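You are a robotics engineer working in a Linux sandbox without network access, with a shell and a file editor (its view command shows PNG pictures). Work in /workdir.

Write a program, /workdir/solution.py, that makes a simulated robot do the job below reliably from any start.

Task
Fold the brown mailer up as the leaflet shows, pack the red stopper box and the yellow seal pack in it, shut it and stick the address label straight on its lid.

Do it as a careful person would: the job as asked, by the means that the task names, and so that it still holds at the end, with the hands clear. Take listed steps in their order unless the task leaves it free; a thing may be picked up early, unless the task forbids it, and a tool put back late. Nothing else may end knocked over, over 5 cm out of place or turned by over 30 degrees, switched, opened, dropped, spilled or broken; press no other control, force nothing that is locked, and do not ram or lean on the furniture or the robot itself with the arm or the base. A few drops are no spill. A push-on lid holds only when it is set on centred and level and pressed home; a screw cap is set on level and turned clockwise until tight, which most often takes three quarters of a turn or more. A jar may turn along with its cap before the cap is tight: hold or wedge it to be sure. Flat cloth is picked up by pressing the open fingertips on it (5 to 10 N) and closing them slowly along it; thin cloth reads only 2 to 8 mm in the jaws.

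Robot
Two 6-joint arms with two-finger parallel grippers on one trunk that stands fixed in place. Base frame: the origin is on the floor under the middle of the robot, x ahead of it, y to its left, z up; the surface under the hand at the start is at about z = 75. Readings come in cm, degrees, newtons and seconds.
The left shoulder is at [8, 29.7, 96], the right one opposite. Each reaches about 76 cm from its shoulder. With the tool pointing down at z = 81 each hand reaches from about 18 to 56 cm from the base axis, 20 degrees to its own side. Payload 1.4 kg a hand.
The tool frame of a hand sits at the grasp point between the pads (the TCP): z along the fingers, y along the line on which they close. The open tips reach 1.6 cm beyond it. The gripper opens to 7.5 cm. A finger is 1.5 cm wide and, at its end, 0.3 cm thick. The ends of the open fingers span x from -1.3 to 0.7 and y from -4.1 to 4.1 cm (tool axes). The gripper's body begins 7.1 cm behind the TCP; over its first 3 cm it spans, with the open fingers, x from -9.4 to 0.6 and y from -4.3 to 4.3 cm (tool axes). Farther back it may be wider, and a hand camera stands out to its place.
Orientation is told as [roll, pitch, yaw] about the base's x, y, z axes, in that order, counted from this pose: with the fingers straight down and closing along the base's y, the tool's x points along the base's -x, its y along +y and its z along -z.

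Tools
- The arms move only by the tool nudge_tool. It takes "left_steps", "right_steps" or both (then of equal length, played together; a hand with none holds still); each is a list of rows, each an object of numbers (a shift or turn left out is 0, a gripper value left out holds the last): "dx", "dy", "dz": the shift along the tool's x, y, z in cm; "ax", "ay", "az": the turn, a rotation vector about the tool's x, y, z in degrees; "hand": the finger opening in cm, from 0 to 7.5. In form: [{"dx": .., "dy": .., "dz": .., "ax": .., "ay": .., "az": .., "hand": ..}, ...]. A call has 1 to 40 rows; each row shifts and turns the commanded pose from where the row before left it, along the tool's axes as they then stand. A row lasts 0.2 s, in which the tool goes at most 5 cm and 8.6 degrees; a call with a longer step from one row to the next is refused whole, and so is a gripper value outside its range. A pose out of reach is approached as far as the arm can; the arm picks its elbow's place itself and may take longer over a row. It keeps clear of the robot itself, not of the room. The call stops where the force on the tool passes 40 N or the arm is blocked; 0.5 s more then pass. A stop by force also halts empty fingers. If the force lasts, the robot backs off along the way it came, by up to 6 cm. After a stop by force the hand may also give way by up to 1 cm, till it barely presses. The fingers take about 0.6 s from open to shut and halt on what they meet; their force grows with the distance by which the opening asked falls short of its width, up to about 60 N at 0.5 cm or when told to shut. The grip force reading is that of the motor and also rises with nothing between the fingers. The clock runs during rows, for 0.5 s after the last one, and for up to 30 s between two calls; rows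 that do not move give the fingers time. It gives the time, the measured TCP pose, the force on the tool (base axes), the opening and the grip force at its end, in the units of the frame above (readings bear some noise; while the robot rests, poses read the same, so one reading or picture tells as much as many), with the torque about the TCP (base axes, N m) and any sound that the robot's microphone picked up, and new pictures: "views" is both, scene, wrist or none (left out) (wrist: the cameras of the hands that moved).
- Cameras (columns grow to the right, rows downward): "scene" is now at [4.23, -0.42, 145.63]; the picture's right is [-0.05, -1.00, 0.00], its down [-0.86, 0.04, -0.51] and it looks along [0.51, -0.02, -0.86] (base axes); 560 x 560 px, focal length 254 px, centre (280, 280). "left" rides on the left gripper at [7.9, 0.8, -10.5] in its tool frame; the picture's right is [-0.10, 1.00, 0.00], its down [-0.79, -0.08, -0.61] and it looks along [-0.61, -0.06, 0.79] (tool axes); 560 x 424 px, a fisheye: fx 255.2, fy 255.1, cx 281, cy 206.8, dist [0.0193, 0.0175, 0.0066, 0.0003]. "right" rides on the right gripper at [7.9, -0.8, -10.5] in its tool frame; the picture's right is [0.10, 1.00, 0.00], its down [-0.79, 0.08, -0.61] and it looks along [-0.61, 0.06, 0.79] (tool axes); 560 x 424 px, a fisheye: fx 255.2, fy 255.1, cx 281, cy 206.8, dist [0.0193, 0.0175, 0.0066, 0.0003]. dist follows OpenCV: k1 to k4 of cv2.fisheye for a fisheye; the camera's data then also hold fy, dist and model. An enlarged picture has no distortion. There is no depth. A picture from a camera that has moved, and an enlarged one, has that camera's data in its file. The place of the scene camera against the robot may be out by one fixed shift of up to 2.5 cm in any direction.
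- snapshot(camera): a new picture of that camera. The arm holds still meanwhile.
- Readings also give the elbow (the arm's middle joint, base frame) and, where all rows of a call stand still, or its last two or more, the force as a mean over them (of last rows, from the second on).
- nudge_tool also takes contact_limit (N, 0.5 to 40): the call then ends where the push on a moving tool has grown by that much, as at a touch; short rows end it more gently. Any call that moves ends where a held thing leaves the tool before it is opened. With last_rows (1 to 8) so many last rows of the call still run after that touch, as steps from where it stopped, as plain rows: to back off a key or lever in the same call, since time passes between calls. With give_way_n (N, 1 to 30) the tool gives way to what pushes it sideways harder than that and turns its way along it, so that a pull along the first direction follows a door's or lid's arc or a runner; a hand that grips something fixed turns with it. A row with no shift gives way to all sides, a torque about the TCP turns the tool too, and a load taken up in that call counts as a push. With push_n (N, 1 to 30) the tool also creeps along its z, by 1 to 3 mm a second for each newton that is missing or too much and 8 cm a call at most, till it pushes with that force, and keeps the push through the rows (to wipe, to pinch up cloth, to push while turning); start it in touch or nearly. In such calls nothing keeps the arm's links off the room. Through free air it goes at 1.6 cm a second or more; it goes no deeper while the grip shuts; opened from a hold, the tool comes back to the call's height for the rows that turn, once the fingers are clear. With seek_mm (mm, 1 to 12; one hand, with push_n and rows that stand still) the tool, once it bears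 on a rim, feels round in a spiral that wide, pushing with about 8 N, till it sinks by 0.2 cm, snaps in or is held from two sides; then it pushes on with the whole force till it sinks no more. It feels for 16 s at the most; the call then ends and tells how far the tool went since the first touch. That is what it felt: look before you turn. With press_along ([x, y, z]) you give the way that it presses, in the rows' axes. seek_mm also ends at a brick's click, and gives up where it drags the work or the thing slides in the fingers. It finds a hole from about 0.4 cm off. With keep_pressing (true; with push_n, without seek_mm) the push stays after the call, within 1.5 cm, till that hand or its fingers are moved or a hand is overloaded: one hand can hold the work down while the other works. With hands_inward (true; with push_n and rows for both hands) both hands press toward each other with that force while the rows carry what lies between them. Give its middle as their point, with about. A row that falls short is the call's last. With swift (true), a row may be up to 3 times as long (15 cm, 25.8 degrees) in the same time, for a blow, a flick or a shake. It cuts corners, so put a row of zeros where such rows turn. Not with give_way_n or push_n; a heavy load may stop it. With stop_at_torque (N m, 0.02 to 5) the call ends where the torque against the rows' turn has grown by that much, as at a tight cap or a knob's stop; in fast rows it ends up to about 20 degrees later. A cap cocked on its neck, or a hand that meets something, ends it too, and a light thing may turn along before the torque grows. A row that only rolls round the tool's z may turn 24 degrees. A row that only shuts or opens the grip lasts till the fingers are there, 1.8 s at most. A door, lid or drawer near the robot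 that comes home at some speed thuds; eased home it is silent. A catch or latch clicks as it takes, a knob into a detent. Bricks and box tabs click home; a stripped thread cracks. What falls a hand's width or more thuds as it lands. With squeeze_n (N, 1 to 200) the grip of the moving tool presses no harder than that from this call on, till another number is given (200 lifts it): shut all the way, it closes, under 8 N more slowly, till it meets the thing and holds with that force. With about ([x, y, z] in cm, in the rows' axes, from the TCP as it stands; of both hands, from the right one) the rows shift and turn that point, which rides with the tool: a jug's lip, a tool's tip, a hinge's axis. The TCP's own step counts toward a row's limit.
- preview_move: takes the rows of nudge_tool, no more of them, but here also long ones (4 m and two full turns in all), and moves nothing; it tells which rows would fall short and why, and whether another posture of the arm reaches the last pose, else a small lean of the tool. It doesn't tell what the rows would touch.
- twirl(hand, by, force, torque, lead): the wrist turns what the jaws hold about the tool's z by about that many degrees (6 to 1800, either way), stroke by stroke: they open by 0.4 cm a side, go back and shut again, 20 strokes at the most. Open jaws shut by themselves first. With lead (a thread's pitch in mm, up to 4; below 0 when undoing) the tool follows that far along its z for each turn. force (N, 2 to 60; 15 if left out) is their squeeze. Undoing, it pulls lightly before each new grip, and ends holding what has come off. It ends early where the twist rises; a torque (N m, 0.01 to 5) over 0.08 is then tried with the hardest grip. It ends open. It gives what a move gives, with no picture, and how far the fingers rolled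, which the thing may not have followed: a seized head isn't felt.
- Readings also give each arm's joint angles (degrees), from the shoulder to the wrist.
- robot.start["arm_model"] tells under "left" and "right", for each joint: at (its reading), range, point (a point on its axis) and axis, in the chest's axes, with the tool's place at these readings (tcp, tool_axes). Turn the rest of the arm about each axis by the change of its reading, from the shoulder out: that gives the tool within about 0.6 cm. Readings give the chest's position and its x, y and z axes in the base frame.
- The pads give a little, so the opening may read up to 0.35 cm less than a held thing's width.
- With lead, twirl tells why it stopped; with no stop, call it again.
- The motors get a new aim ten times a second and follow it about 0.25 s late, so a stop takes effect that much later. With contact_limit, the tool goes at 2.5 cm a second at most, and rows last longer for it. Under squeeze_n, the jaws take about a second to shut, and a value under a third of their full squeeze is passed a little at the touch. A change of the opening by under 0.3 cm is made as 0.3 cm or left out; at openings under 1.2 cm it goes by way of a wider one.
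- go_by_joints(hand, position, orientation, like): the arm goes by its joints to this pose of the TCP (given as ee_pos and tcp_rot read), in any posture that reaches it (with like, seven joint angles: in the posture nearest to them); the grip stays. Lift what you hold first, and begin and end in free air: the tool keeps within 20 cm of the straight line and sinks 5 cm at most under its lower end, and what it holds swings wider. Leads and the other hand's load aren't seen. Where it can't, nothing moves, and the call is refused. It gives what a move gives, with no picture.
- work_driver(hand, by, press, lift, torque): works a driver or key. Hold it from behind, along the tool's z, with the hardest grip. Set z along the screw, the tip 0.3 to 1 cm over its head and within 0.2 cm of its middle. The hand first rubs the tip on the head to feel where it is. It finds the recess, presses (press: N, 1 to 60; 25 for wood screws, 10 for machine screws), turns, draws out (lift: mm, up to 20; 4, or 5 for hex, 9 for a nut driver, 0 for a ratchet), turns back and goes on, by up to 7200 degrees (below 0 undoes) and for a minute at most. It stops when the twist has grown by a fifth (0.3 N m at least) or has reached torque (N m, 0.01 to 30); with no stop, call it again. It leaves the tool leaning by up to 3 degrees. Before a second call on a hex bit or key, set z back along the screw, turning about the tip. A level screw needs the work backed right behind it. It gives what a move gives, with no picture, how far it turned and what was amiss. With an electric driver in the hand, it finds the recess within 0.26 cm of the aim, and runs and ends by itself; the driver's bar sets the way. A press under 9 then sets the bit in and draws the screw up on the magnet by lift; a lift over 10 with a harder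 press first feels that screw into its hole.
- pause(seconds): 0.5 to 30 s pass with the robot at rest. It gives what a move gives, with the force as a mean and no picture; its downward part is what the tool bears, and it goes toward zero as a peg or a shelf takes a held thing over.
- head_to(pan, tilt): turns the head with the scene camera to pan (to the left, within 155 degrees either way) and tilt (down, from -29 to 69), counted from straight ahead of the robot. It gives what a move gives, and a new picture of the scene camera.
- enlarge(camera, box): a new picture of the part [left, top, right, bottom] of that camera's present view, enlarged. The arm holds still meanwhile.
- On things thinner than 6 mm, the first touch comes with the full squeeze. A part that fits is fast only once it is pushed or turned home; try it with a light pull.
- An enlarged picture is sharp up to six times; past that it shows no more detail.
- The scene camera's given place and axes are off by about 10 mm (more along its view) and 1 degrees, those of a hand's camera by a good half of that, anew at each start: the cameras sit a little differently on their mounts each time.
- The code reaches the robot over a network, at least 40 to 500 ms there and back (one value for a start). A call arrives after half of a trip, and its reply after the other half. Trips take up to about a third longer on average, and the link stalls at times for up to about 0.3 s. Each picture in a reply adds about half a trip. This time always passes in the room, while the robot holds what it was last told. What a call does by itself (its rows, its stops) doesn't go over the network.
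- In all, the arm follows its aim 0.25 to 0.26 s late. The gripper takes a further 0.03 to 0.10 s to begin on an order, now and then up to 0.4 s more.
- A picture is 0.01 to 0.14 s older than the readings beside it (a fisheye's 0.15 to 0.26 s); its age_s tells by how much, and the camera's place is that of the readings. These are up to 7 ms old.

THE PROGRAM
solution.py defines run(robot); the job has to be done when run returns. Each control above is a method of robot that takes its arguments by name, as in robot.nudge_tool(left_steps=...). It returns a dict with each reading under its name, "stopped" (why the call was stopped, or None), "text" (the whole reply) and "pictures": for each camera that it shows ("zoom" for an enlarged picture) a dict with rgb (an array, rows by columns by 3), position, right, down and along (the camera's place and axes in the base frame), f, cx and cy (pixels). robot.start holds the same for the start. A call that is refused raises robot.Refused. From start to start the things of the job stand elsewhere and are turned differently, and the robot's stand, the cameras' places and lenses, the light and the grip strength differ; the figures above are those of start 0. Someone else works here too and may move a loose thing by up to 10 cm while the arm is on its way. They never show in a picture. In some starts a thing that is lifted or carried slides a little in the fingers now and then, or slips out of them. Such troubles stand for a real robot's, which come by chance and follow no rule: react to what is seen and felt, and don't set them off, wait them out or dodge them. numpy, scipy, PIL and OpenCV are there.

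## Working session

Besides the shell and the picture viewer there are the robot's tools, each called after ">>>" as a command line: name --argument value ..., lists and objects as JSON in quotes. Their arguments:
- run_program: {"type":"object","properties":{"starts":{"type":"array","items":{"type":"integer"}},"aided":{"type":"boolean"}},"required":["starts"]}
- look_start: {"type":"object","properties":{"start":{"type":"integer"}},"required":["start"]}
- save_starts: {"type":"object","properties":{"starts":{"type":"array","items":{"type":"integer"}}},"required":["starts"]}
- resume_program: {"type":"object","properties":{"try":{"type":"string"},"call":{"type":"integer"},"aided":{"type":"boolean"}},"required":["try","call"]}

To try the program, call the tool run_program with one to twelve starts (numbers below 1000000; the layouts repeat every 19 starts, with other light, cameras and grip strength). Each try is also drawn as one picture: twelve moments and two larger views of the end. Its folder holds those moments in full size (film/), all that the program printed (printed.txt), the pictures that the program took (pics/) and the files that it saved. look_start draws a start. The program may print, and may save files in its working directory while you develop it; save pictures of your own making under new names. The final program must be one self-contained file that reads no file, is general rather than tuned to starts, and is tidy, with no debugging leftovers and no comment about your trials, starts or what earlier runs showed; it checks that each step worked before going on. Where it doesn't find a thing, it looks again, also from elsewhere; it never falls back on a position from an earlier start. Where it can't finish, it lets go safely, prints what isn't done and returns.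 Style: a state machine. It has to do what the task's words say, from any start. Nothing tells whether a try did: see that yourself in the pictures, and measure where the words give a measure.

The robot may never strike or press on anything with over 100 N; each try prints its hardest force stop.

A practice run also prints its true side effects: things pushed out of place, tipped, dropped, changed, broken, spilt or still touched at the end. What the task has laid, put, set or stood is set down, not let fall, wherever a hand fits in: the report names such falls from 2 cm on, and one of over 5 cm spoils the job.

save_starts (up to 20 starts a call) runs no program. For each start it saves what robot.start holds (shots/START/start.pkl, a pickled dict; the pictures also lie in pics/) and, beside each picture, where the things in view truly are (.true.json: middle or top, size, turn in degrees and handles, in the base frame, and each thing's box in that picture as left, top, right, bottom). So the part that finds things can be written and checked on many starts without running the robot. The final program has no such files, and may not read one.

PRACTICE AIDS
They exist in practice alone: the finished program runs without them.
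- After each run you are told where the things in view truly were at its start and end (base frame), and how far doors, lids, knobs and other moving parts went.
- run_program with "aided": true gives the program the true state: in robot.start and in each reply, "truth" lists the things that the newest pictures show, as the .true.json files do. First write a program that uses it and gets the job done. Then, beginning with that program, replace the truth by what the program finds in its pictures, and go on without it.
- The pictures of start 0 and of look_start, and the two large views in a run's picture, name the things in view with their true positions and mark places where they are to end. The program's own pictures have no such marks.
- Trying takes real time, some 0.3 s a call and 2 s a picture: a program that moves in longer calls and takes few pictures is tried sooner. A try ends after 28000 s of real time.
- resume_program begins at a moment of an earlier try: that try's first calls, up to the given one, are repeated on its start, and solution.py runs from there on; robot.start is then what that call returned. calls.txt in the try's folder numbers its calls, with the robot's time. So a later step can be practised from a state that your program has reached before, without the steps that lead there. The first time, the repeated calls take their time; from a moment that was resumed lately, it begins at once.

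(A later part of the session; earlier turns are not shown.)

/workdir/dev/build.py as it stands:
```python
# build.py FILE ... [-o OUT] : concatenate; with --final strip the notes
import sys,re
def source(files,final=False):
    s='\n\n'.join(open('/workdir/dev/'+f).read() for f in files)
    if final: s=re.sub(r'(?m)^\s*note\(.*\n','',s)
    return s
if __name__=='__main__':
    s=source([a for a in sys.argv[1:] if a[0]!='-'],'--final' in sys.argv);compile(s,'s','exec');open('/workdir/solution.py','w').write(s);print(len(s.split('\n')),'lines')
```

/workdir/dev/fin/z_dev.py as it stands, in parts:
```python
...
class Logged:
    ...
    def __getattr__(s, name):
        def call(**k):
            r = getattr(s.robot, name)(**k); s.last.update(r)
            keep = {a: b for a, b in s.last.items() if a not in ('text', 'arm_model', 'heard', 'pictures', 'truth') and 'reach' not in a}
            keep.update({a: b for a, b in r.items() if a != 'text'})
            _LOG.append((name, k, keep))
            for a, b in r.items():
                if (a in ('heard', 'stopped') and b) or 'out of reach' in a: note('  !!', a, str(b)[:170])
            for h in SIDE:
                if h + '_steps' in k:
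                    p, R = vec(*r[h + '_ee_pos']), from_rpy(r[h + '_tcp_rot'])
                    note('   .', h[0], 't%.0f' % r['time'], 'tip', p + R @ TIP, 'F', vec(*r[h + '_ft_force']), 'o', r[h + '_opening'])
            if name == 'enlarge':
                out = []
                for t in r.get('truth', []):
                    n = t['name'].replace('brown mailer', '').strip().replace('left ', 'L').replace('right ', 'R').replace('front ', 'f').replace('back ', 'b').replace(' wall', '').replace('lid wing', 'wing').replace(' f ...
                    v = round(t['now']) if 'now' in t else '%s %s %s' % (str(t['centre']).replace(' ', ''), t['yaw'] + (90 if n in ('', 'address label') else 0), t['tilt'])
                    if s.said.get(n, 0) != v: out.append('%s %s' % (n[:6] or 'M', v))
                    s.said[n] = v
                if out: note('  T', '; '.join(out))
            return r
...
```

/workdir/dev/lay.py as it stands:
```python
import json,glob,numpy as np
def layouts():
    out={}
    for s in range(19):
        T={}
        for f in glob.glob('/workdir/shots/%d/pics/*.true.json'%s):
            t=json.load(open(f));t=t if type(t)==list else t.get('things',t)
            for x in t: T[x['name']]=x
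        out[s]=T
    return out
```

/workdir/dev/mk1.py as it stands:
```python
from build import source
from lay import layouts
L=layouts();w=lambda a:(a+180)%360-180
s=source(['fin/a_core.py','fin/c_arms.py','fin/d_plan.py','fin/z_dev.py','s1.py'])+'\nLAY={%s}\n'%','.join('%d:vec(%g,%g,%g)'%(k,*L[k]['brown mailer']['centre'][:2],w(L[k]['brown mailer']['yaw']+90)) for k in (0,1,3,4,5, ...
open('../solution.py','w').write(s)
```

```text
truly, at the end (base frame, cm): brown mailer middle [43.9, -4.7, 75.1], turned 141.0 degrees; red stopper box middle [39.8, 24.2, 76.4], turned 167.0 degrees; brown mailer inside top [43.7, -5.0, 75.3], turned 141.0 degrees; yellow seal pack middle [62.0, 17.2, 75.9], turned -81.0 degrees; address label middle [50.8, -35.2, 82.5], turned -81.0 degrees; brown mailer tuck flap middle [25.9, -26.6, 75.1], turned to -0.0 degrees (shut 90.0, open 0.0); brown mailer left lid wing middle [40.5, -26.8, 75.1], turned to 0.0 degrees (shut 90.0, open 0.0); brown mailer lid middle [31.7, -19.5, 75.1], turned to -0.0 degrees (shut 90.0, open 0.0); brown mailer right lid wing middle [22.9, -12.3, 75.1], turned to 0.0 degrees (shut 90.0, open 0.0); brown mailer right inner wall middle [27.6, 8.7, 75.1], turned to 0.0 degrees (shut 90.0, open 0.0); label feeder middle [54.8, -34.5, 78.7], turned -81.0 degrees; brown mailer back wall middle [37.8, -12.2, 75.1], turned to -0.0 degrees (shut 90.0, open 0.0); brown mailer left back ear middle [47.3, -19.9, 75.1], turned to 0.0 degrees (shut 90.0, open 0.0); brown mailer right wall top middle [30.6, 6.3, 75.1], turned to 0.0 degrees (shut 90.0, open 0.0); brown mailer right front ear middle [40.6, 10.5, 75.1], turned to -0.0 degrees (shut 90.0, open 0.0); brown mailer right back ear middle [28.4, -4.3,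 75.1], turned to 0.0 degrees (shut 90.0, open 0.0)
truly, parts that move: brown mailer lid turns from 90 (shut) to 0 (open) degrees: -0 at the start, -0 to -0 on the way, -0 at the end; brown mailer right lid wing turns from 90 (shut) to 0 (open) degrees: 0 at the start, 0 to 0 on the way, 0 at the end; brown mailer back wall turns from 90 (shut) to 0 (open) degrees: -0 at the start, -0 to -0 on the way, -0 at the end; brown mailer right back ear turns from 90 (shut) to 0 (open) degrees: 0 at the start, 0 to 0 on the way, 0 at the end; brown mailer tuck flap turns from 90 (shut) to 0 (open) degrees: -0 at the start, -0 to -0 on the way, -0 at the end; brown mailer left lid wing turns from 90 (shut) to 0 (open) degrees: 0 at the start, 0 to 0 on the way, 0 at the end; brown mailer left back ear turns from 90 (shut) to 0 (open) degrees: 0 at the start, 0 to 0 on the way, 0 at the end; brown mailer right outer wall turns from 90 (shut) to 0 (open) degrees: 0 at the start, 0 to 0 on the way, 0 at the end
Traceback (most recent call last):
  File "solution.py", line 615, in run
    if n in T: zoom(A,cam,T[n]['centre'],24)
               ~~~~^^^^^^^^^^^^^^^^^^^^^^^^^
  File "solution.py", line 592, in zoom
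    return A.call('enlarge',camera='scene',box=[int(u-k),int(v-k),int(u-k)+int(2*k),int(v-k)+int(2*k)])
           ~~~~~~^^^^^^^^^^^^^^^^^^^^^^^^^^^^^^^^^^^^^^^^^^^^^^^^^^^^^^^^^^^^^^^^^^^^^^^^^^^^^^^^^^^^^^
  File "solution.py", line 304, in call
    reply = getattr(self.robot, name)(**arguments)
  File "solution.py", line 581, in call
    v = round(t['now']) if 'now' in t else '%s %s %s' % (str(t['centre']).replace(' ', ''), t['yaw'] + (90 if n in ('', 'address label') else 0), t['tilt'])
                                                             ~^^^^^^^^^^
KeyError: 'centre'

start 203: the program crashed; ended at 9 s after 4 calls; force stops 0; side effects: none; picture: runs/032_start203/film.png
truly, at the start (base frame, cm): brown mailer middle [26.3, -0.2, 75.1], turned -84.0 degrees; red stopper box middle [43.3, 37.6, 76.4], turned 179.0 degrees; brown mailer inside top [26.7, -0.2, 75.3], turned -84.0 degrees; yellow seal pack middle [24.1, 38.3, 75.9], turned 120.0 degrees; address label middle [48.8, -22.5, 82.5], turned -100.0 degrees; brown mailer right outer wall middle [27.7, -13.5, 75.1], turned to 0.0 degrees (shut 90.0, open 0.0); brown mailer back wall middle [36.0, 0.8, 75.1], turned to -0.0 degrees (shut 90.0, open 0.0); brown mailer front wall middle [16.7, -1.2, 75.1], turned to 0.0 degrees (shut 90.0, open 0.0); brown mailer right back ear middle [37.1, -11.4, 75.1], turned to 0.0 degrees (shut 90.0, open 0.0); brown mailer right front ear middle [18.0, -13.4, 75.1], turned to -0.0 degrees (shut 90.0, open 0.0); brown mailer right wall top middle [28.1, -17.4, 75.1], turned to 0.0 degrees (shut 90.0, open 0.0); brown mailer left inner wall middle [24.2, 20.8, 75.1], turned to 0.0 degrees (shut 90.0, open 0.0); brown mailer left wall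 top middle [24.6, 17.0, 75.1], turned to 0.0 degrees (shut 90.0, open 0.0); brown mailer left back ear middle [34.6, 13.0, 75.1], turned to 0.0 degrees (shut 90.0, open 0.0); brown mailer right inner wall middle [28.4, -21.2, 75.1], turned to 0.0 degrees (shut 90.0, open 0.0); brown mailer left outer wall middle [25.0, 13.1, 75.1], turned to 0.0 degrees (shut 90.0, open 0.0)
truly, at the end (base frame, cm): brown mailer middle [26.3, -0.2, 75.1], turned -84.0 degrees; red stopper box middle [43.3, 37.6, 76.4], turned 179.0 degrees; brown mailer inside top [26.7, -0.2, 75.3], turned -84.0 degrees; yellow seal pack middle [24.1, 38.3, 75.9], turned 120.0 degrees; address label middle [48.8, -22.5, 82.5], turned -100.0 degrees; brown mailer left inner wall middle [24.2, 20.8, 75.1], turned to 0.0 degrees (shut 90.0, open 0.0); brown mailer right inner wall middle [28.4, -21.2, 75.1], turned to 0.0 degrees (shut 90.0, open 0.0); brown mailer right wall top middle [28.1, -17.4, 75.1], turned to 0.0 degrees (shut 90.0, open 0.0); brown mailer left wall top middle [24.6, 17.0, 75.1], turned to 0.0 degrees (shut 90.0, open 0.0); red scrap tray middle [41.5, -57.0, 76.7], turned -90.0 degrees; brown mailer right outer wall middle [27.7, -13.5, 75.1], turned to 0.0 degrees (shut 90.0, open 0.0); brown mailer right front ear middle [18.0, -13.4, 75.1], turned to -0.0 degrees (shut 90.0, open 0.0); brown mailer left outer wall middle [25.0, 13.1, 75.1], turned to 0.0 degrees (shut 90.0, open 0.0); brown mailer left front ear middle [15.6, 11.0, 75.1], turned to -0.0 degrees (shut 90.0, open 0.0); brown mailer left back ear middle [34.6, 13.0, 75.1], turned to 0.0 degrees (shut 90.0, open 0.0); brown mailer right back ear middle [37.1, -11.4, 75.1], turned to 0.0 degrees (shut 90.0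, open 0.0)
truly, parts that move: brown mailer right outer wall turns from 90 (shut) to 0 (open) degrees: 0 at the start, 0 to 0 on the way, 0 at the end; brown mailer back wall turns from 90 (shut) to 0 (open) degrees: -0 at the start, -0 to -0 on the way, -0 at the end; brown mailer front wall turns from 90 (shut) to 0 (open) degrees: 0 at the start, 0 to 0 on the way, 0 at the end; brown mailer right back ear turns from 90 (shut) to 0 (open) degrees: 0 at the start, 0 to 0 on the way, 0 at the end; brown mailer right front ear turns from 90 (shut) to 0 (open) degrees: -0 at the start, -0 to -0 on the way, -0 at the end; brown mailer right wall top turns from 90 (shut) to 0 (open) degrees: 0 at the start, 0 to 0 on the way, 0 at the end; brown mailer left inner wall turns from 90 (shut) to 0 (open) degrees: 0 at the start, 0 to 0 on the way, 0 at the end; brown mailer left wall top turns from 90 (shut) to 0 (open) degrees: 0 at the start, 0 to 0 on the way, 0 at the end
Traceback (most recent call last):
  File "solution.py", line 615, in run
    if n in T: zoom(A,cam,T[n]['centre'],24)
               ~~~~^^^^^^^^^^^^^^^^^^^^^^^^^
  File "solution.py", line 592, in zoom
    return A.call('enlarge',camera='scene',box=[int(u-k),int(v-k),int(u-k)+int(2*k),int(v-k)+int(2*k)])
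           ~~~~~~^^^^^^^^^^^^^^^^^^^^^^^^^^^^^^^^^^^^^^^^^^^^^^^^^^^^^^^^^^^^^^^^^^^^^^^^^^^^^^^^^^^^^^
  File "solution.py", line 304, in call
    reply = getattr(self.robot, name)(**arguments)
  File "solution.py", line 581, in call
    v = round(t['now']) if 'now' in t else '%s %s %s' % (str(t['centre']).replace(' ', ''), t['yaw'] + (90 if n in ('', 'address label') else 0), t['tilt'])
                                                             ~^^^^^^^^^^
KeyError: 'centre'

start 205: the program crashed; ended at 8 s after 4 calls; force stops 0; side effects: none; picture: runs/032_start205/film.png
truly, at the start (base frame, cm): brown mailer middle [39.4, 16.7, 75.1], turned -61.0 degrees; red stopper box middle [24.4, 46.2, 76.4], turned 148.0 degrees; brown mailer inside top [39.7, 16.9, 75.3], turned -61.0 degrees; yellow seal pack middle [50.8, 46.7, 75.9], turned -82.0 degrees; address label middle [36.4, -29.4, 82.5], turned -95.0 degrees; brown mailer front wall middle [30.9, 11.9, 75.1], turned to 0.0 degrees (shut 90.0, open 0.0); brown mailer right front ear middle [37.0, 1.3, 75.1], turned to -0.0 degrees (shut 90.0, open 0.0); brown mailer left wall top middle [30.9, 31.7, 75.1], turned to 0.0 degrees (shut 90.0, open 0.0); brown mailer left outer wall middle [32.8, 28.3, 75.1], turned to 0.0 degrees (shut 90.0, open 0.0); brown mailer left front ear middle [25.0, 22.6, 75.1], turned to -0.0 degrees (shut 90.0, open 0.0); brown mailer left inner wall middle [29.0, 35.0, 75.1], turned to 0.0 degrees (shut 90.0, open 0.0); brown mailer left back ear middle [41.7, 32.0, 75.1], turned to 0.0 degrees (shut 90.0, open 0.0); brown mailer right outer wall middle [45.9, 5.0, 75.1], turned to 0.0 degrees (shut 90.0, open 0.0); brown mailer right wall top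 middle [47.8, 1.6, 75.1], turned to 0.0 degrees (shut 90.0, open 0.0); brown mailer right inner wall middle [49.7, -1.7, 75.1], turned to 0.0 degrees (shut 90.0, open 0.0); brown mailer back wall middle [47.8, 21.4, 75.1], turned to -0.0 degrees (shut 90.0, open 0.0)
truly, at the end (base frame, cm): brown mailer middle [39.4, 16.7, 75.1], turned -61.0 degrees; red stopper box middle [24.4, 46.2, 76.4], turned 148.0 degrees; brown mailer inside top [39.7, 16.9, 75.3], turned -61.0 degrees; yellow seal pack middle [50.8, 46.7, 75.9], turned -82.0 degrees; address label middle [36.4, -29.4, 82.5], turned -95.0 degrees; brown mailer left inner wall middle [29.0, 35.0, 75.1], turned to 0.0 degrees (shut 90.0, open 0.0); brown mailer left wall top middle [30.9, 31.7, 75.1], turned to 0.0 degrees (shut 90.0, open 0.0); brown mailer left outer wall middle [32.8, 28.3, 75.1], turned to 0.0 degrees (shut 90.0, open 0.0); label feeder middle [40.4, -29.8, 78.7], turned -95.0 degrees; brown mailer left front ear middle [25.0, 22.6, 75.1], turned to -0.0 degrees (shut 90.0, open 0.0); brown mailer left back ear middle [41.7, 32.0, 75.1], turned to 0.0 degrees (shut 90.0, open 0.0); red scrap tray middle [41.5, -52.0, 76.7], turned -90.0 degrees; brown mailer left lid wing middle [50.6, 36.0, 75.1], turned to 0.0 degrees (shut 90.0, open 0.0); brown mailer front wall middle [30.9, 11.9, 75.1], turned to 0.0 degrees (shut 90.0, open 0.0); brown mailer back wall middle [47.8, 21.4, 75.1], turned to -0.0 degrees (shut 90.0, open 0.0); brown mailer lid middle [56.1, 26.1, 75.1], turned to -0.0 degrees (shut 90.0, open 0.0)
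truly, parts that move: brown mailer front wall turns from 90 (shut) to 0 (open) degrees: 0 at the start, 0 to 0 on the way, 0 at the end; brown mailer right front ear turns from 90 (shut) to 0 (open) degrees: -0 at the start, -0 to -0 on the way, -0 at the end; brown mailer left wall top turns from 90 (shut) to 0 (open) degrees: 0 at the start, 0 to 0 on the way, 0 at the end; brown mailer left outer wall turns from 90 (shut) to 0 (open) degrees: 0 at the start, 0 to 0 on the way, 0 at the end; brown mailer left front ear turns from 90 (shut) to 0 (open) degrees: -0 at the start, -0 to -0 on the way, -0 at the end; brown mailer left inner wall turns from 90 (shut) to 0 (open) degrees: 0 at the start, 0 to 0 on the way, 0 at the end; brown mailer left back ear turns from 90 (shut) to 0 (open) degrees: 0 at the start, 0 to 0 on the way, 0 at the end; brown mailer right outer wall turns from 90 (shut) to 0 (open) degrees: 0 at the start, 0 to 0 on the way, 0 at the end
Traceback (most recent call last):
  File "solution.py", line 615, in run
    if n in T: zoom(A,cam,T[n]['centre'],24)
               ~~~~^^^^^^^^^^^^^^^^^^^^^^^^^
  File "solution.py", line 592, in zoom
    return A.call('enlarge',camera='scene',box=[int(u-k),int(v-k),int(u-k)+int(2*k),int(v-k)+int(2*k)])
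           ~~~~~~^^^^^^^^^^^^^^^^^^^^^^^^^^^^^^^^^^^^^^^^^^^^^^^^^^^^^^^^^^^^^^^^^^^^^^^^^^^^^^^^^^^^^^
  File "solution.py", line 304, in call
    reply = getattr(self.robot, name)(**arguments)
  File "solution.py", line 581, in call
    v = round(t['now']) if 'now' in t else '%s %s %s' % (str(t['centre']).replace(' ', ''), t['yaw'] + (90 if n in ('', 'address label') else 0), t['tilt'])
                                                             ~^^^^^^^^^^
KeyError: 'centre'

start 207: the program crashed; ended at 9 s after 4 calls; force stops 0; side effects: none; picture: runs/032_start207/film.png
truly, at the start (base frame, cm): brown mailer middle [41.4, -2.8, 75.1], turned -81.0 degrees; red stopper box middle [53.2, 23.1, 76.4], turned -175.0 degrees; brown mailer inside top [41.8, -2.7, 75.3], turned -81.0 degrees; yellow seal pack middle [75.7, 12.2, 75.9], turned -44.0 degrees; address label middle [59.4, -33.2, 82.5], turned -107.0 degrees; brown mailer left front ear middle [30.1, 7.9, 75.1], turned to -0.0 degrees (shut 90.0, open 0.0); brown mailer left wall top middle [38.8, 14.3, 75.1], turned to 0.0 degrees (shut 90.0, open 0.0); brown mailer left inner wall middle [38.2, 18.1, 75.1], turned to 0.0 degrees (shut 90.0, open 0.0); brown mailer left outer wall middle [39.4, 10.5, 75.1], turned to 0.0 degrees (shut 90.0, open 0.0); brown mailer front wall middle [31.9, -4.3, 75.1], turned to 0.0 degrees (shut 90.0, open 0.0); brown mailer left back ear middle [49.0, 10.8, 75.1], turned to 0.0 degrees (shut 90.0, open 0.0); brown mailer right front ear middle [33.9, -16.4, 75.1], turned to -0.0 degrees (shut 90.0, open 0.0); brown mailer right outer wall middle [43.5, -16.0, 75.1], turned to 0.0 degrees (shut 90.0, open 0.0); brown mailer back wall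 middle [51.0, -1.3, 75.1], turned to -0.0 degrees (shut 90.0, open 0.0); brown mailer right wall top middle [44.1, -19.9, 75.1], turned to 0.0 degrees (shut 90.0, open 0.0); brown mailer left lid wing middle [58.7, 11.4, 75.1], turned to 0.0 degrees (shut 90.0, open 0.0)
truly, at the end (base frame, cm): brown mailer middle [41.4, -2.8, 75.1], turned -81.0 degrees; red stopper box middle [53.2, 23.1, 76.4], turned -175.0 degrees; brown mailer inside top [41.8, -2.7, 75.3], turned -81.0 degrees; yellow seal pack middle [75.7, 12.2, 75.9], turned -44.0 degrees; address label middle [59.4, -33.2, 82.5], turned -107.0 degrees; brown mailer right front ear middle [33.9, -16.4, 75.1], turned to -0.0 degrees (shut 90.0, open 0.0); brown mailer left inner wall middle [38.2, 18.1, 75.1], turned to 0.0 degrees (shut 90.0, open 0.0); brown mailer right inner wall middle [44.7, -23.6, 75.1], turned to 0.0 degrees (shut 90.0, open 0.0); brown mailer right wall top middle [44.1, -19.9, 75.1], turned to 0.0 degrees (shut 90.0, open 0.0); brown mailer left wall top middle [38.8, 14.3, 75.1], turned to 0.0 degrees (shut 90.0, open 0.0); brown mailer right outer wall middle [43.5, -16.0, 75.1], turned to 0.0 degrees (shut 90.0, open 0.0); brown mailer left front ear middle [30.1, 7.9, 75.1], turned to -0.0 degrees (shut 90.0, open 0.0); brown mailer left outer wall middle [39.4, 10.5, 75.1], turned to 0.0 degrees (shut 90.0, open 0.0); brown mailer front wall middle [31.9, -4.3, 75.1], turned to 0.0 degrees (shut 90.0, open 0.0)
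truly, parts that move: brown mailer left front ear turns from 90 (shut) to 0 (open) degrees: -0 at the start, -0 to -0 on the way, -0 at the end; brown mailer left wall top turns from 90 (shut) to 0 (open) degrees: 0 at the start, 0 to 0 on the way, 0 at the end; brown mailer left inner wall turns from 90 (shut) to 0 (open) degrees: 0 at the start, 0 to 0 on the way, 0 at the end; brown mailer left outer wall turns from 90 (shut) to 0 (open) degrees: 0 at the start, 0 to 0 on the way, 0 at the end; brown mailer front wall turns from 90 (shut) to 0 (open) degrees: 0 at the start, 0 to 0 on the way, 0 at the end; brown mailer left back ear turns from 90 (shut) to 0 (open) degrees: 0 at the start, 0 to 0 on the way, 0 at the end; brown mailer right front ear turns from 90 (shut) to 0 (open) degrees: -0 at the start, -0 to -0 on the way, -0 at the end; brown mailer right outer wall turns from 90 (shut) to 0 (open) degrees: 0 at the start, 0 to 0 on the way, 0 at the end
Traceback (most recent call last):
  File "solution.py", line 615, in run
    if n in T: zoom(A,cam,T[n]['centre'],24)
               ~~~~^^^^^^^^^^^^^^^^^^^^^^^^^
  File "solution.py", line 592, in zoom
    return A.call('enlarge',camera='scene',box=[int(u-k),int(v-k),int(u-k)+int(2*k),int(v-k)+int(2*k)])
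           ~~~~~~^^^^^^^^^^^^^^^^^^^^^^^^^^^^^^^^^^^^^^^^^^^^^^^^^^^^^^^^^^^^^^^^^^^^^^^^^^^^^^^^^^^^^^
  File "solution.py", line 304, in call
    reply = getattr(self.robot, name)(**arguments)
  File "solution.py", line 581, in call
    v = round(t['now']) if 'now' in t else '%s %s %s' % (str(t['centre']).replace(' ', ''), t['yaw'] + (90 if n in ('', 'address label') else 0), t['tilt'])
                                                             ~^^^^^^^^^^
KeyError: 'centre'

start 208: the program crashed; ended at 7 s after 4 calls; force stops 0; side effects: none; picture: runs/032_start208/film.png
truly, at the start (base frame, cm): brown mailer middle [41.5, -6.9, 75.1], turned -79.0 degrees; red stopper box middle [58.0, 17.6, 76.4], turned -168.0 degrees; brown mailer inside top [41.9, -6.8, 75.3], turned -79.0 degrees; yellow seal pack middle [47.1, 26.1, 75.9], turned -67.0 degrees; address label middle [41.7, -41.3, 82.5], turned -105.0 degrees; brown mailer front wall middle [32.0, -8.7, 75.1], turned to 0.0 degrees (shut 90.0, open 0.0); brown mailer right front ear middle [34.5, -20.7, 75.1], turned to -0.0 degrees (shut 90.0, open 0.0); brown mailer right outer wall middle [44.1, -20.0, 75.1], turned to 0.0 degrees (shut 90.0, open 0.0); brown mailer left front ear middle [29.7, 3.3, 75.1], turned to -0.0 degrees (shut 90.0, open 0.0); brown mailer right wall top middle [44.8, -23.8, 75.1], turned to 0.0 degrees (shut 90.0, open 0.0); brown mailer left outer wall middle [38.9, 6.3, 75.1], turned to 0.0 degrees (shut 90.0, open 0.0); brown mailer right inner wall middle [45.6, -27.6, 75.1], turned to 0.0 degrees (shut 90.0, open 0.0); brown mailer back wall middle [51.0, -5.0, 75.1], turned to -0.0 degrees (shut 90.0, open 0.0); brown mailer right back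 ear middle [53.2, -17.0, 75.1], turned to 0.0 degrees (shut 90.0, open 0.0); brown mailer left wall top middle [38.1, 10.1, 75.1], turned to 0.0 degrees (shut 90.0, open 0.0); brown mailer left back ear middle [48.5, 7.0, 75.1], turned to 0.0 degrees (shut 90.0, open 0.0)
truly, at the end (base frame, cm): brown mailer middle [41.5, -6.9, 75.1], turned -79.0 degrees; red stopper box middle [58.0, 17.6, 76.4], turned -168.0 degrees; brown mailer inside top [41.9, -6.8, 75.3], turned -79.0 degrees; yellow seal pack middle [47.1, 26.1, 75.9], turned -67.0 degrees; address label middle [41.7, -41.3, 82.5], turned -105.0 degrees; label feeder middle [45.6, -42.4, 78.7], turned -105.0 degrees; brown mailer right front ear middle [34.5, -20.7, 75.1], turned to -0.0 degrees (shut 90.0, open 0.0); brown mailer right inner wall middle [45.6, -27.6, 75.1], turned to 0.0 degrees (shut 90.0, open 0.0); brown mailer right wall top middle [44.8, -23.8, 75.1], turned to 0.0 degrees (shut 90.0, open 0.0); brown mailer left inner wall middle [37.4, 13.9, 75.1], turned to 0.0 degrees (shut 90.0, open 0.0); brown mailer right outer wall middle [44.1, -20.0, 75.1], turned to 0.0 degrees (shut 90.0, open 0.0); red scrap tray middle [41.5, -67.0, 76.7], turned -90.0 degrees; brown mailer front wall middle [32.0, -8.7, 75.1], turned to 0.0 degrees (shut 90.0, open 0.0); brown mailer left wall top middle [38.1, 10.1, 75.1], turned to 0.0 degrees (shut 90.0, open 0.0); brown mailer left front ear middle [29.7, 3.3, 75.1], turned to -0.0 degrees (shut 90.0, open 0.0); brown mailer left outer wall middle [38.9, 6.3, 75.1], turned to 0.0 degrees (shut 90.0, open 0.0)
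truly, parts that move: brown mailer front wall turns from 90 (shut) to 0 (open) degrees: 0 at the start, 0 to 0 on the way, 0 at the end; brown mailer right front ear turns from 90 (shut) to 0 (open) degrees: -0 at the start, -0 to -0 on the way, -0 at the end; brown mailer right outer wall turns from 90 (shut) to 0 (open) degrees: 0 at the start, 0 to 0 on the way, 0 at the end; brown mailer left front ear turns from 90 (shut) to 0 (open) degrees: -0 at the start, -0 to -0 on the way, -0 at the end; brown mailer right wall top turns from 90 (shut) to 0 (open) degrees: 0 at the start, 0 to 0 on the way, 0 at the end; brown mailer left outer wall turns from 90 (shut) to 0 (open) degrees: 0 at the start, 0 to 0 on the way, 0 at the end; brown mailer right inner wall turns from 90 (shut) to 0 (open) degrees: 0 at the start, 0 to 0 on the way, 0 at the end; brown mailer back wall turns from 90 (shut) to 0 (open) degrees: -0 at the start, -0 to -0 on the way, -0 at the end
Traceback (most recent call last):
  File "solution.py", line 615, in run
    if n in T: zoom(A,cam,T[n]['centre'],24)
               ~~~~^^^^^^^^^^^^^^^^^^^^^^^^^
  File "solution.py", line 592, in zoom
    return A.call('enlarge',camera='scene',box=[int(u-k),int(v-k),int(u-k)+int(2*k),int(v-k)+int(2*k)])
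           ~~~~~~^^^^^^^^^^^^^^^^^^^^^^^^^^^^^^^^^^^^^^^^^^^^^^^^^^^^^^^^^^^^^^^^^^^^^^^^^^^^^^^^^^^^^^
  File "solution.py", line 304, in call
    reply = getattr(self.robot, name)(**arguments)
  File "solution.py", line 581, in call
    v = round(t['now']) if 'now' in t else '%s %s %s' % (str(t['centre']).replace(' ', ''), t['yaw'] + (90 if n in ('', 'address label') else 0), t['tilt'])
                                                             ~^^^^^^^^^^
KeyError: 'centre'
```

```bash
cd /workdir/dev
sed -i "s/                for t in r.get('truth', \[\]):/                for t in [t for t in r.get('truth', []) if 'centre' in t]:/" fin/z_dev.py; python mk1.py; python - <<'E'
import pickle,glob,cv2,numpy as np
I=[]
for f in sorted(glob.glob('../runs/032*/log.pkl')):
    L=pickle.load(open(f,'rb'));p=[r['pictures']['scene'] for n,k,r in L if n=='head_to'][0];im=p['rgb'].copy();cv2.putText(im,str(int(f.split('start')[1][:3])%19),(5,25),0,.9,(255,255,0),2);I.append(im[40:480])
cv2.imwrite('/tmp/a.png',cv2.resize(np.vstack([np.hstack(I[i:i+4]) for i in range(0,12,4)]),None,fx=.85,fy=.85,interpolation=cv2.INTER_AREA)[...,::-1])
print([{k:v for k,v in t.items() if k in('name','size','centre')} for t in L[2][2]['truth'] if 'mailer' not in t['name']])
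E
```

```text
[{'name': 'red stopper box', 'centre': [58.0, 17.6, 76.4], 'size': [7.5, 5.6, 2.8]}, {'name': 'yellow seal pack', 'centre': [47.1, 26.1, 75.9], 'size': [9.5, 5.2, 1.8]}, {'name': 'address label', 'centre': [41.7, -41.3, 82.5], 'size': [6.0, 8.5, 0.0]}, {'name': 'label feeder', 'centre': [45.6, -42.4, 78.7], 'size': [12.0, 11.8, 7.5]}, {'name': 'red scrap tray', 'centre': [41.5, -67.0, 76.7], 'size': [20.0, 14.0, 3.5]}]
```

View /tmp/a.png

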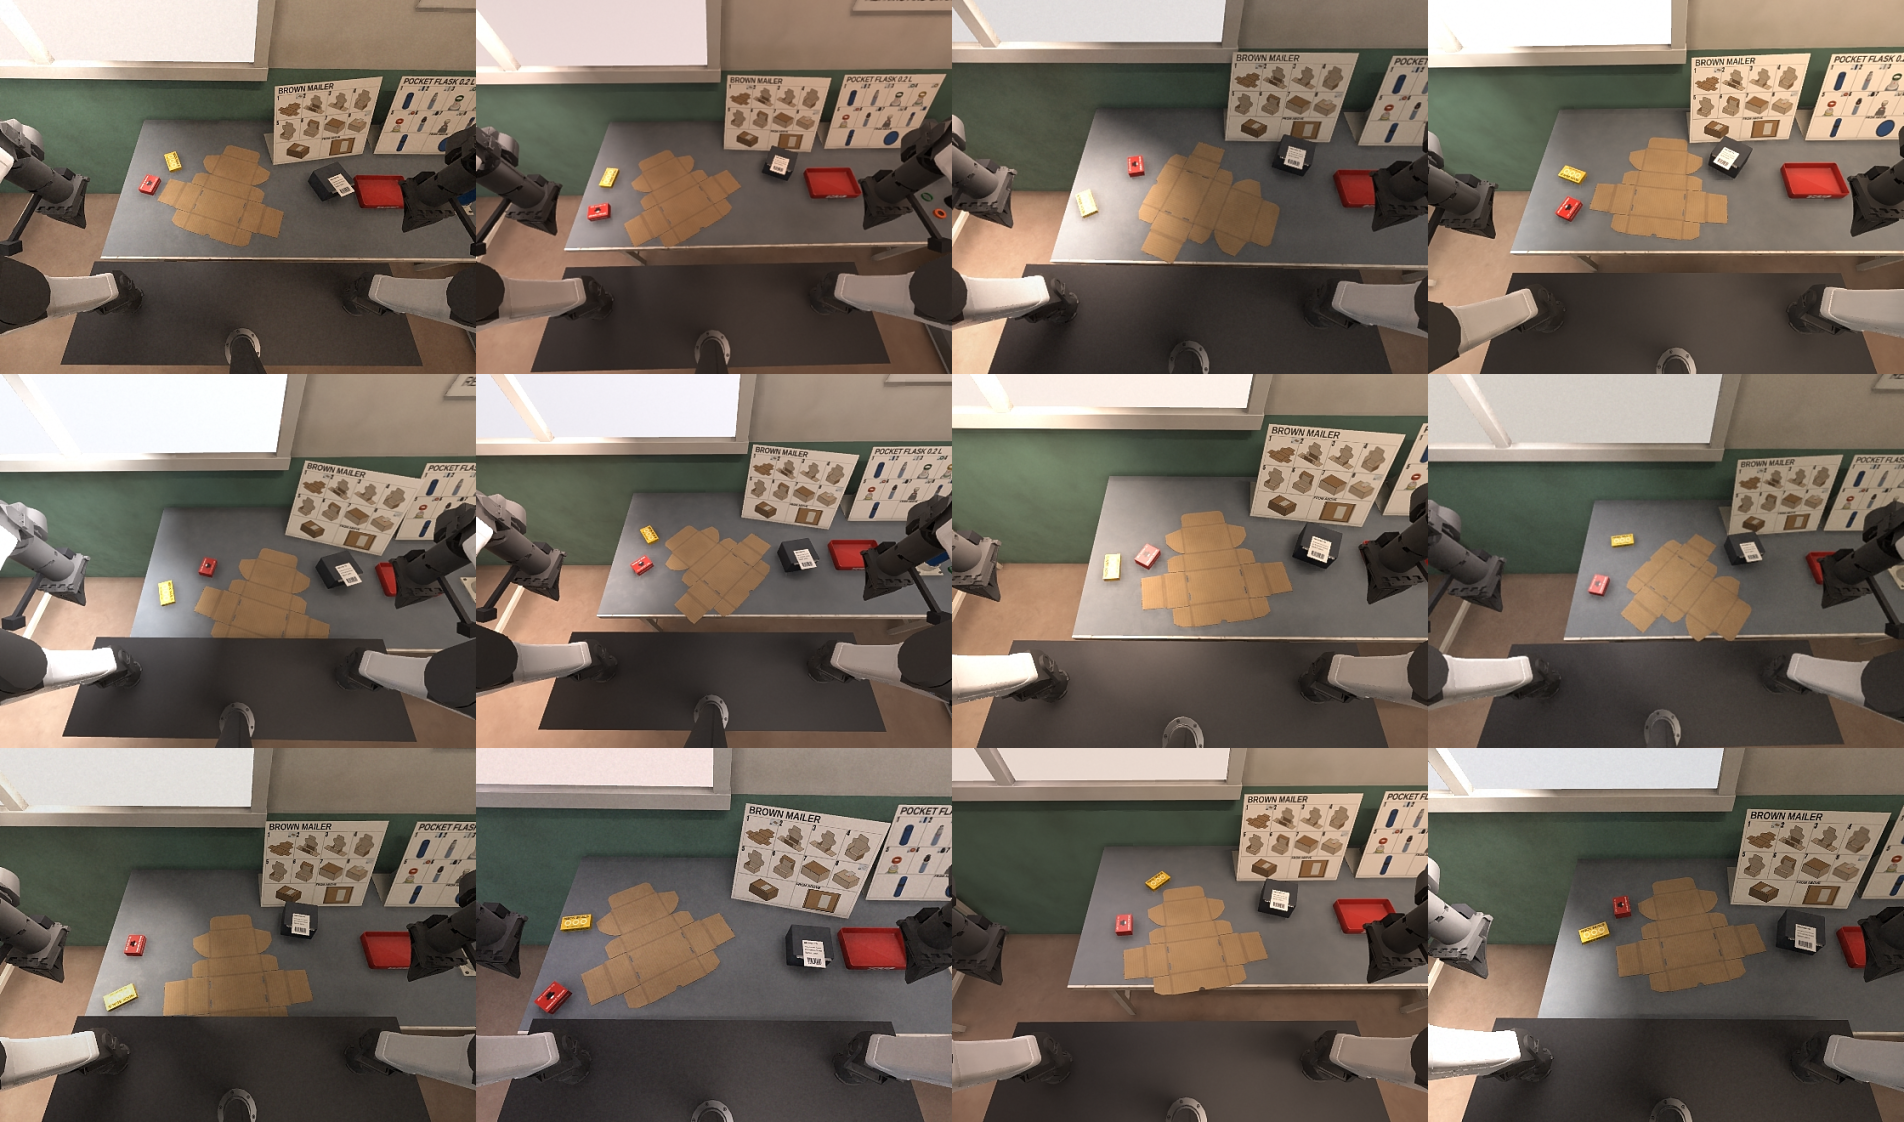

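>>> run_program --starts '[202]' --aided true

```text
start 202: the program ran to its end; ended at 103 s after 45 calls; force stops 0; side effects: none; picture: runs/033_start202/film.png
truly, at the start (base frame, cm): brown mailer middle [43.9, -4.7, 75.1], turned 141.0 degrees; red stopper box middle [39.8, 24.2, 76.4], turned 167.0 degrees; brown mailer inside top [43.7, -5.0, 75.3], turned 141.0 degrees; yellow seal pack middle [62.0, 17.2, 75.9], turned -81.0 degrees; address label middle [50.8, -35.2, 82.5], turned -81.0 degrees; brown mailer lid middle [31.7, -19.5, 75.1], turned to -0.0 degrees (shut 90.0, open 0.0); brown mailer right lid wing middle [22.9, -12.3, 75.1], turned to 0.0 degrees (shut 90.0, open 0.0); brown mailer back wall middle [37.8, -12.2, 75.1], turned to -0.0 degrees (shut 90.0, open 0.0); brown mailer right back ear middle [28.4, -4.3, 75.1], turned to 0.0 degrees (shut 90.0, open 0.0); brown mailer tuck flap middle [25.9, -26.6, 75.1], turned to -0.0 degrees (shut 90.0, open 0.0); brown mailer left lid wing middle [40.5, -26.8, 75.1], turned to 0.0 degrees (shut 90.0, open 0.0); brown mailer left back ear middle [47.3, -19.9, 75.1], turned to 0.0 degrees (shut 90.0, open 0.0); brown mailer right outer wall middle [33.6, 3.8, 75.1], turned to 0.0 degrees (shut 90.0, open 0.0); brown mailer right wall top middle [30.6, 6.3, 75.1], turned to 0.0 degrees (shut 90.0, open 0.0); brown mailer right inner wall middle [27.6, 8.7, 75.1], turned to 0.0 degrees (shut 90.0, open 0.0); brown mailer left outer wall middle [54.3, -13.2, 75.1], turned to 0.0 degrees (shut 90.0, open 0.0)
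truly, at the end (base frame, cm): brown mailer middle [36.1, 3.2, 75.2], turned -94.0 degrees; red stopper box middle [30.7, 31.7, 76.4], turned 128.0 degrees; brown mailer inside top [36.5, 3.1, 75.3], turned -94.0 degrees; yellow seal pack middle [59.1, 28.1, 75.9], turned -102.0 degrees; address label middle [50.8, -35.2, 82.5], turned -81.0 degrees; brown mailer right front ear middle [25.7, -8.4, 75.2], turned to 0.2 degrees (shut 90.0, open 0.0); brown mailer left back ear middle [46.5, 14.7, 75.2], turned to 0.3 degrees (shut 90.0, open 0.0); brown mailer right wall top middle [34.9, -14.1, 75.2], turned to 0.5 degrees (shut 90.0, open 0.0); brown mailer left wall top middle [37.3, 20.4, 75.2], turned to 0.1 degrees (shut 90.0, open 0.0); brown mailer right outer wall middle [35.2, -10.2, 75.2], turned to 0.0 degrees (shut 90.0, open 0.0); brown mailer left outer wall middle [37.0, 16.5, 75.2], turned to 0.0 degrees (shut 90.0, open 0.0); brown mailer left inner wall middle [37.6, 24.2, 75.2], turned to 0.1 degrees (shut 90.0, open 0.0); brown mailer right inner wall middle [34.6, -17.9, 75.2], turned to -0.0 degrees (shut 90.0, open 0.0); brown mailer left lid wing middle [56.1, 13.2, 75.2], turned to 0.2 degrees (shut 90.0, open 0.0); brown mailer front wall middle [26.4, 3.8, 75.2], turned to 0.1 degrees (shut 90.0, open 0.0); brown mailer right back ear middle [44.8, -9.7, 75.2], turned to 0.1 degrees (shut 90.0, open 0.0)
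truly, parts that move: brown mailer lid turns from 90 (shut) to 0 (open) degrees: -0 at the start, -0 to 1.1 on the way, 0 at the end; brown mailer right lid wing turns from 90 (shut) to 0 (open) degrees: 0 at the start, -1.5 to 0.2 on the way, 0.2 at the end; brown mailer back wall turns from 90 (shut) to 0 (open) degrees: -0 at the start, -0 to 0.3 on the way, -0 at the end; brown mailer right back ear turns from 90 (shut) to 0 (open) degrees: 0 at the start, 0 to 13.7 on the way, 0.1 at the end; brown mailer tuck flap turns from 90 (shut) to 0 (open) degrees: -0 at the start, -0 to 0.1 on the way, 0.1 at the end; brown mailer left lid wing turns from 90 (shut) to 0 (open) degrees: 0 at the start, 0 to 0.2 on the way, 0.2 at the end; brown mailer left back ear turns from 90 (shut) to 0 (open) degrees: 0 at the start, 0 to 0.3 on the way, 0.3 at the end; brown mailer right outer wall turns from 90 (shut) to 0 (open) degrees: 0 at the start, 0 to 0 on the way, 0 at the end
```

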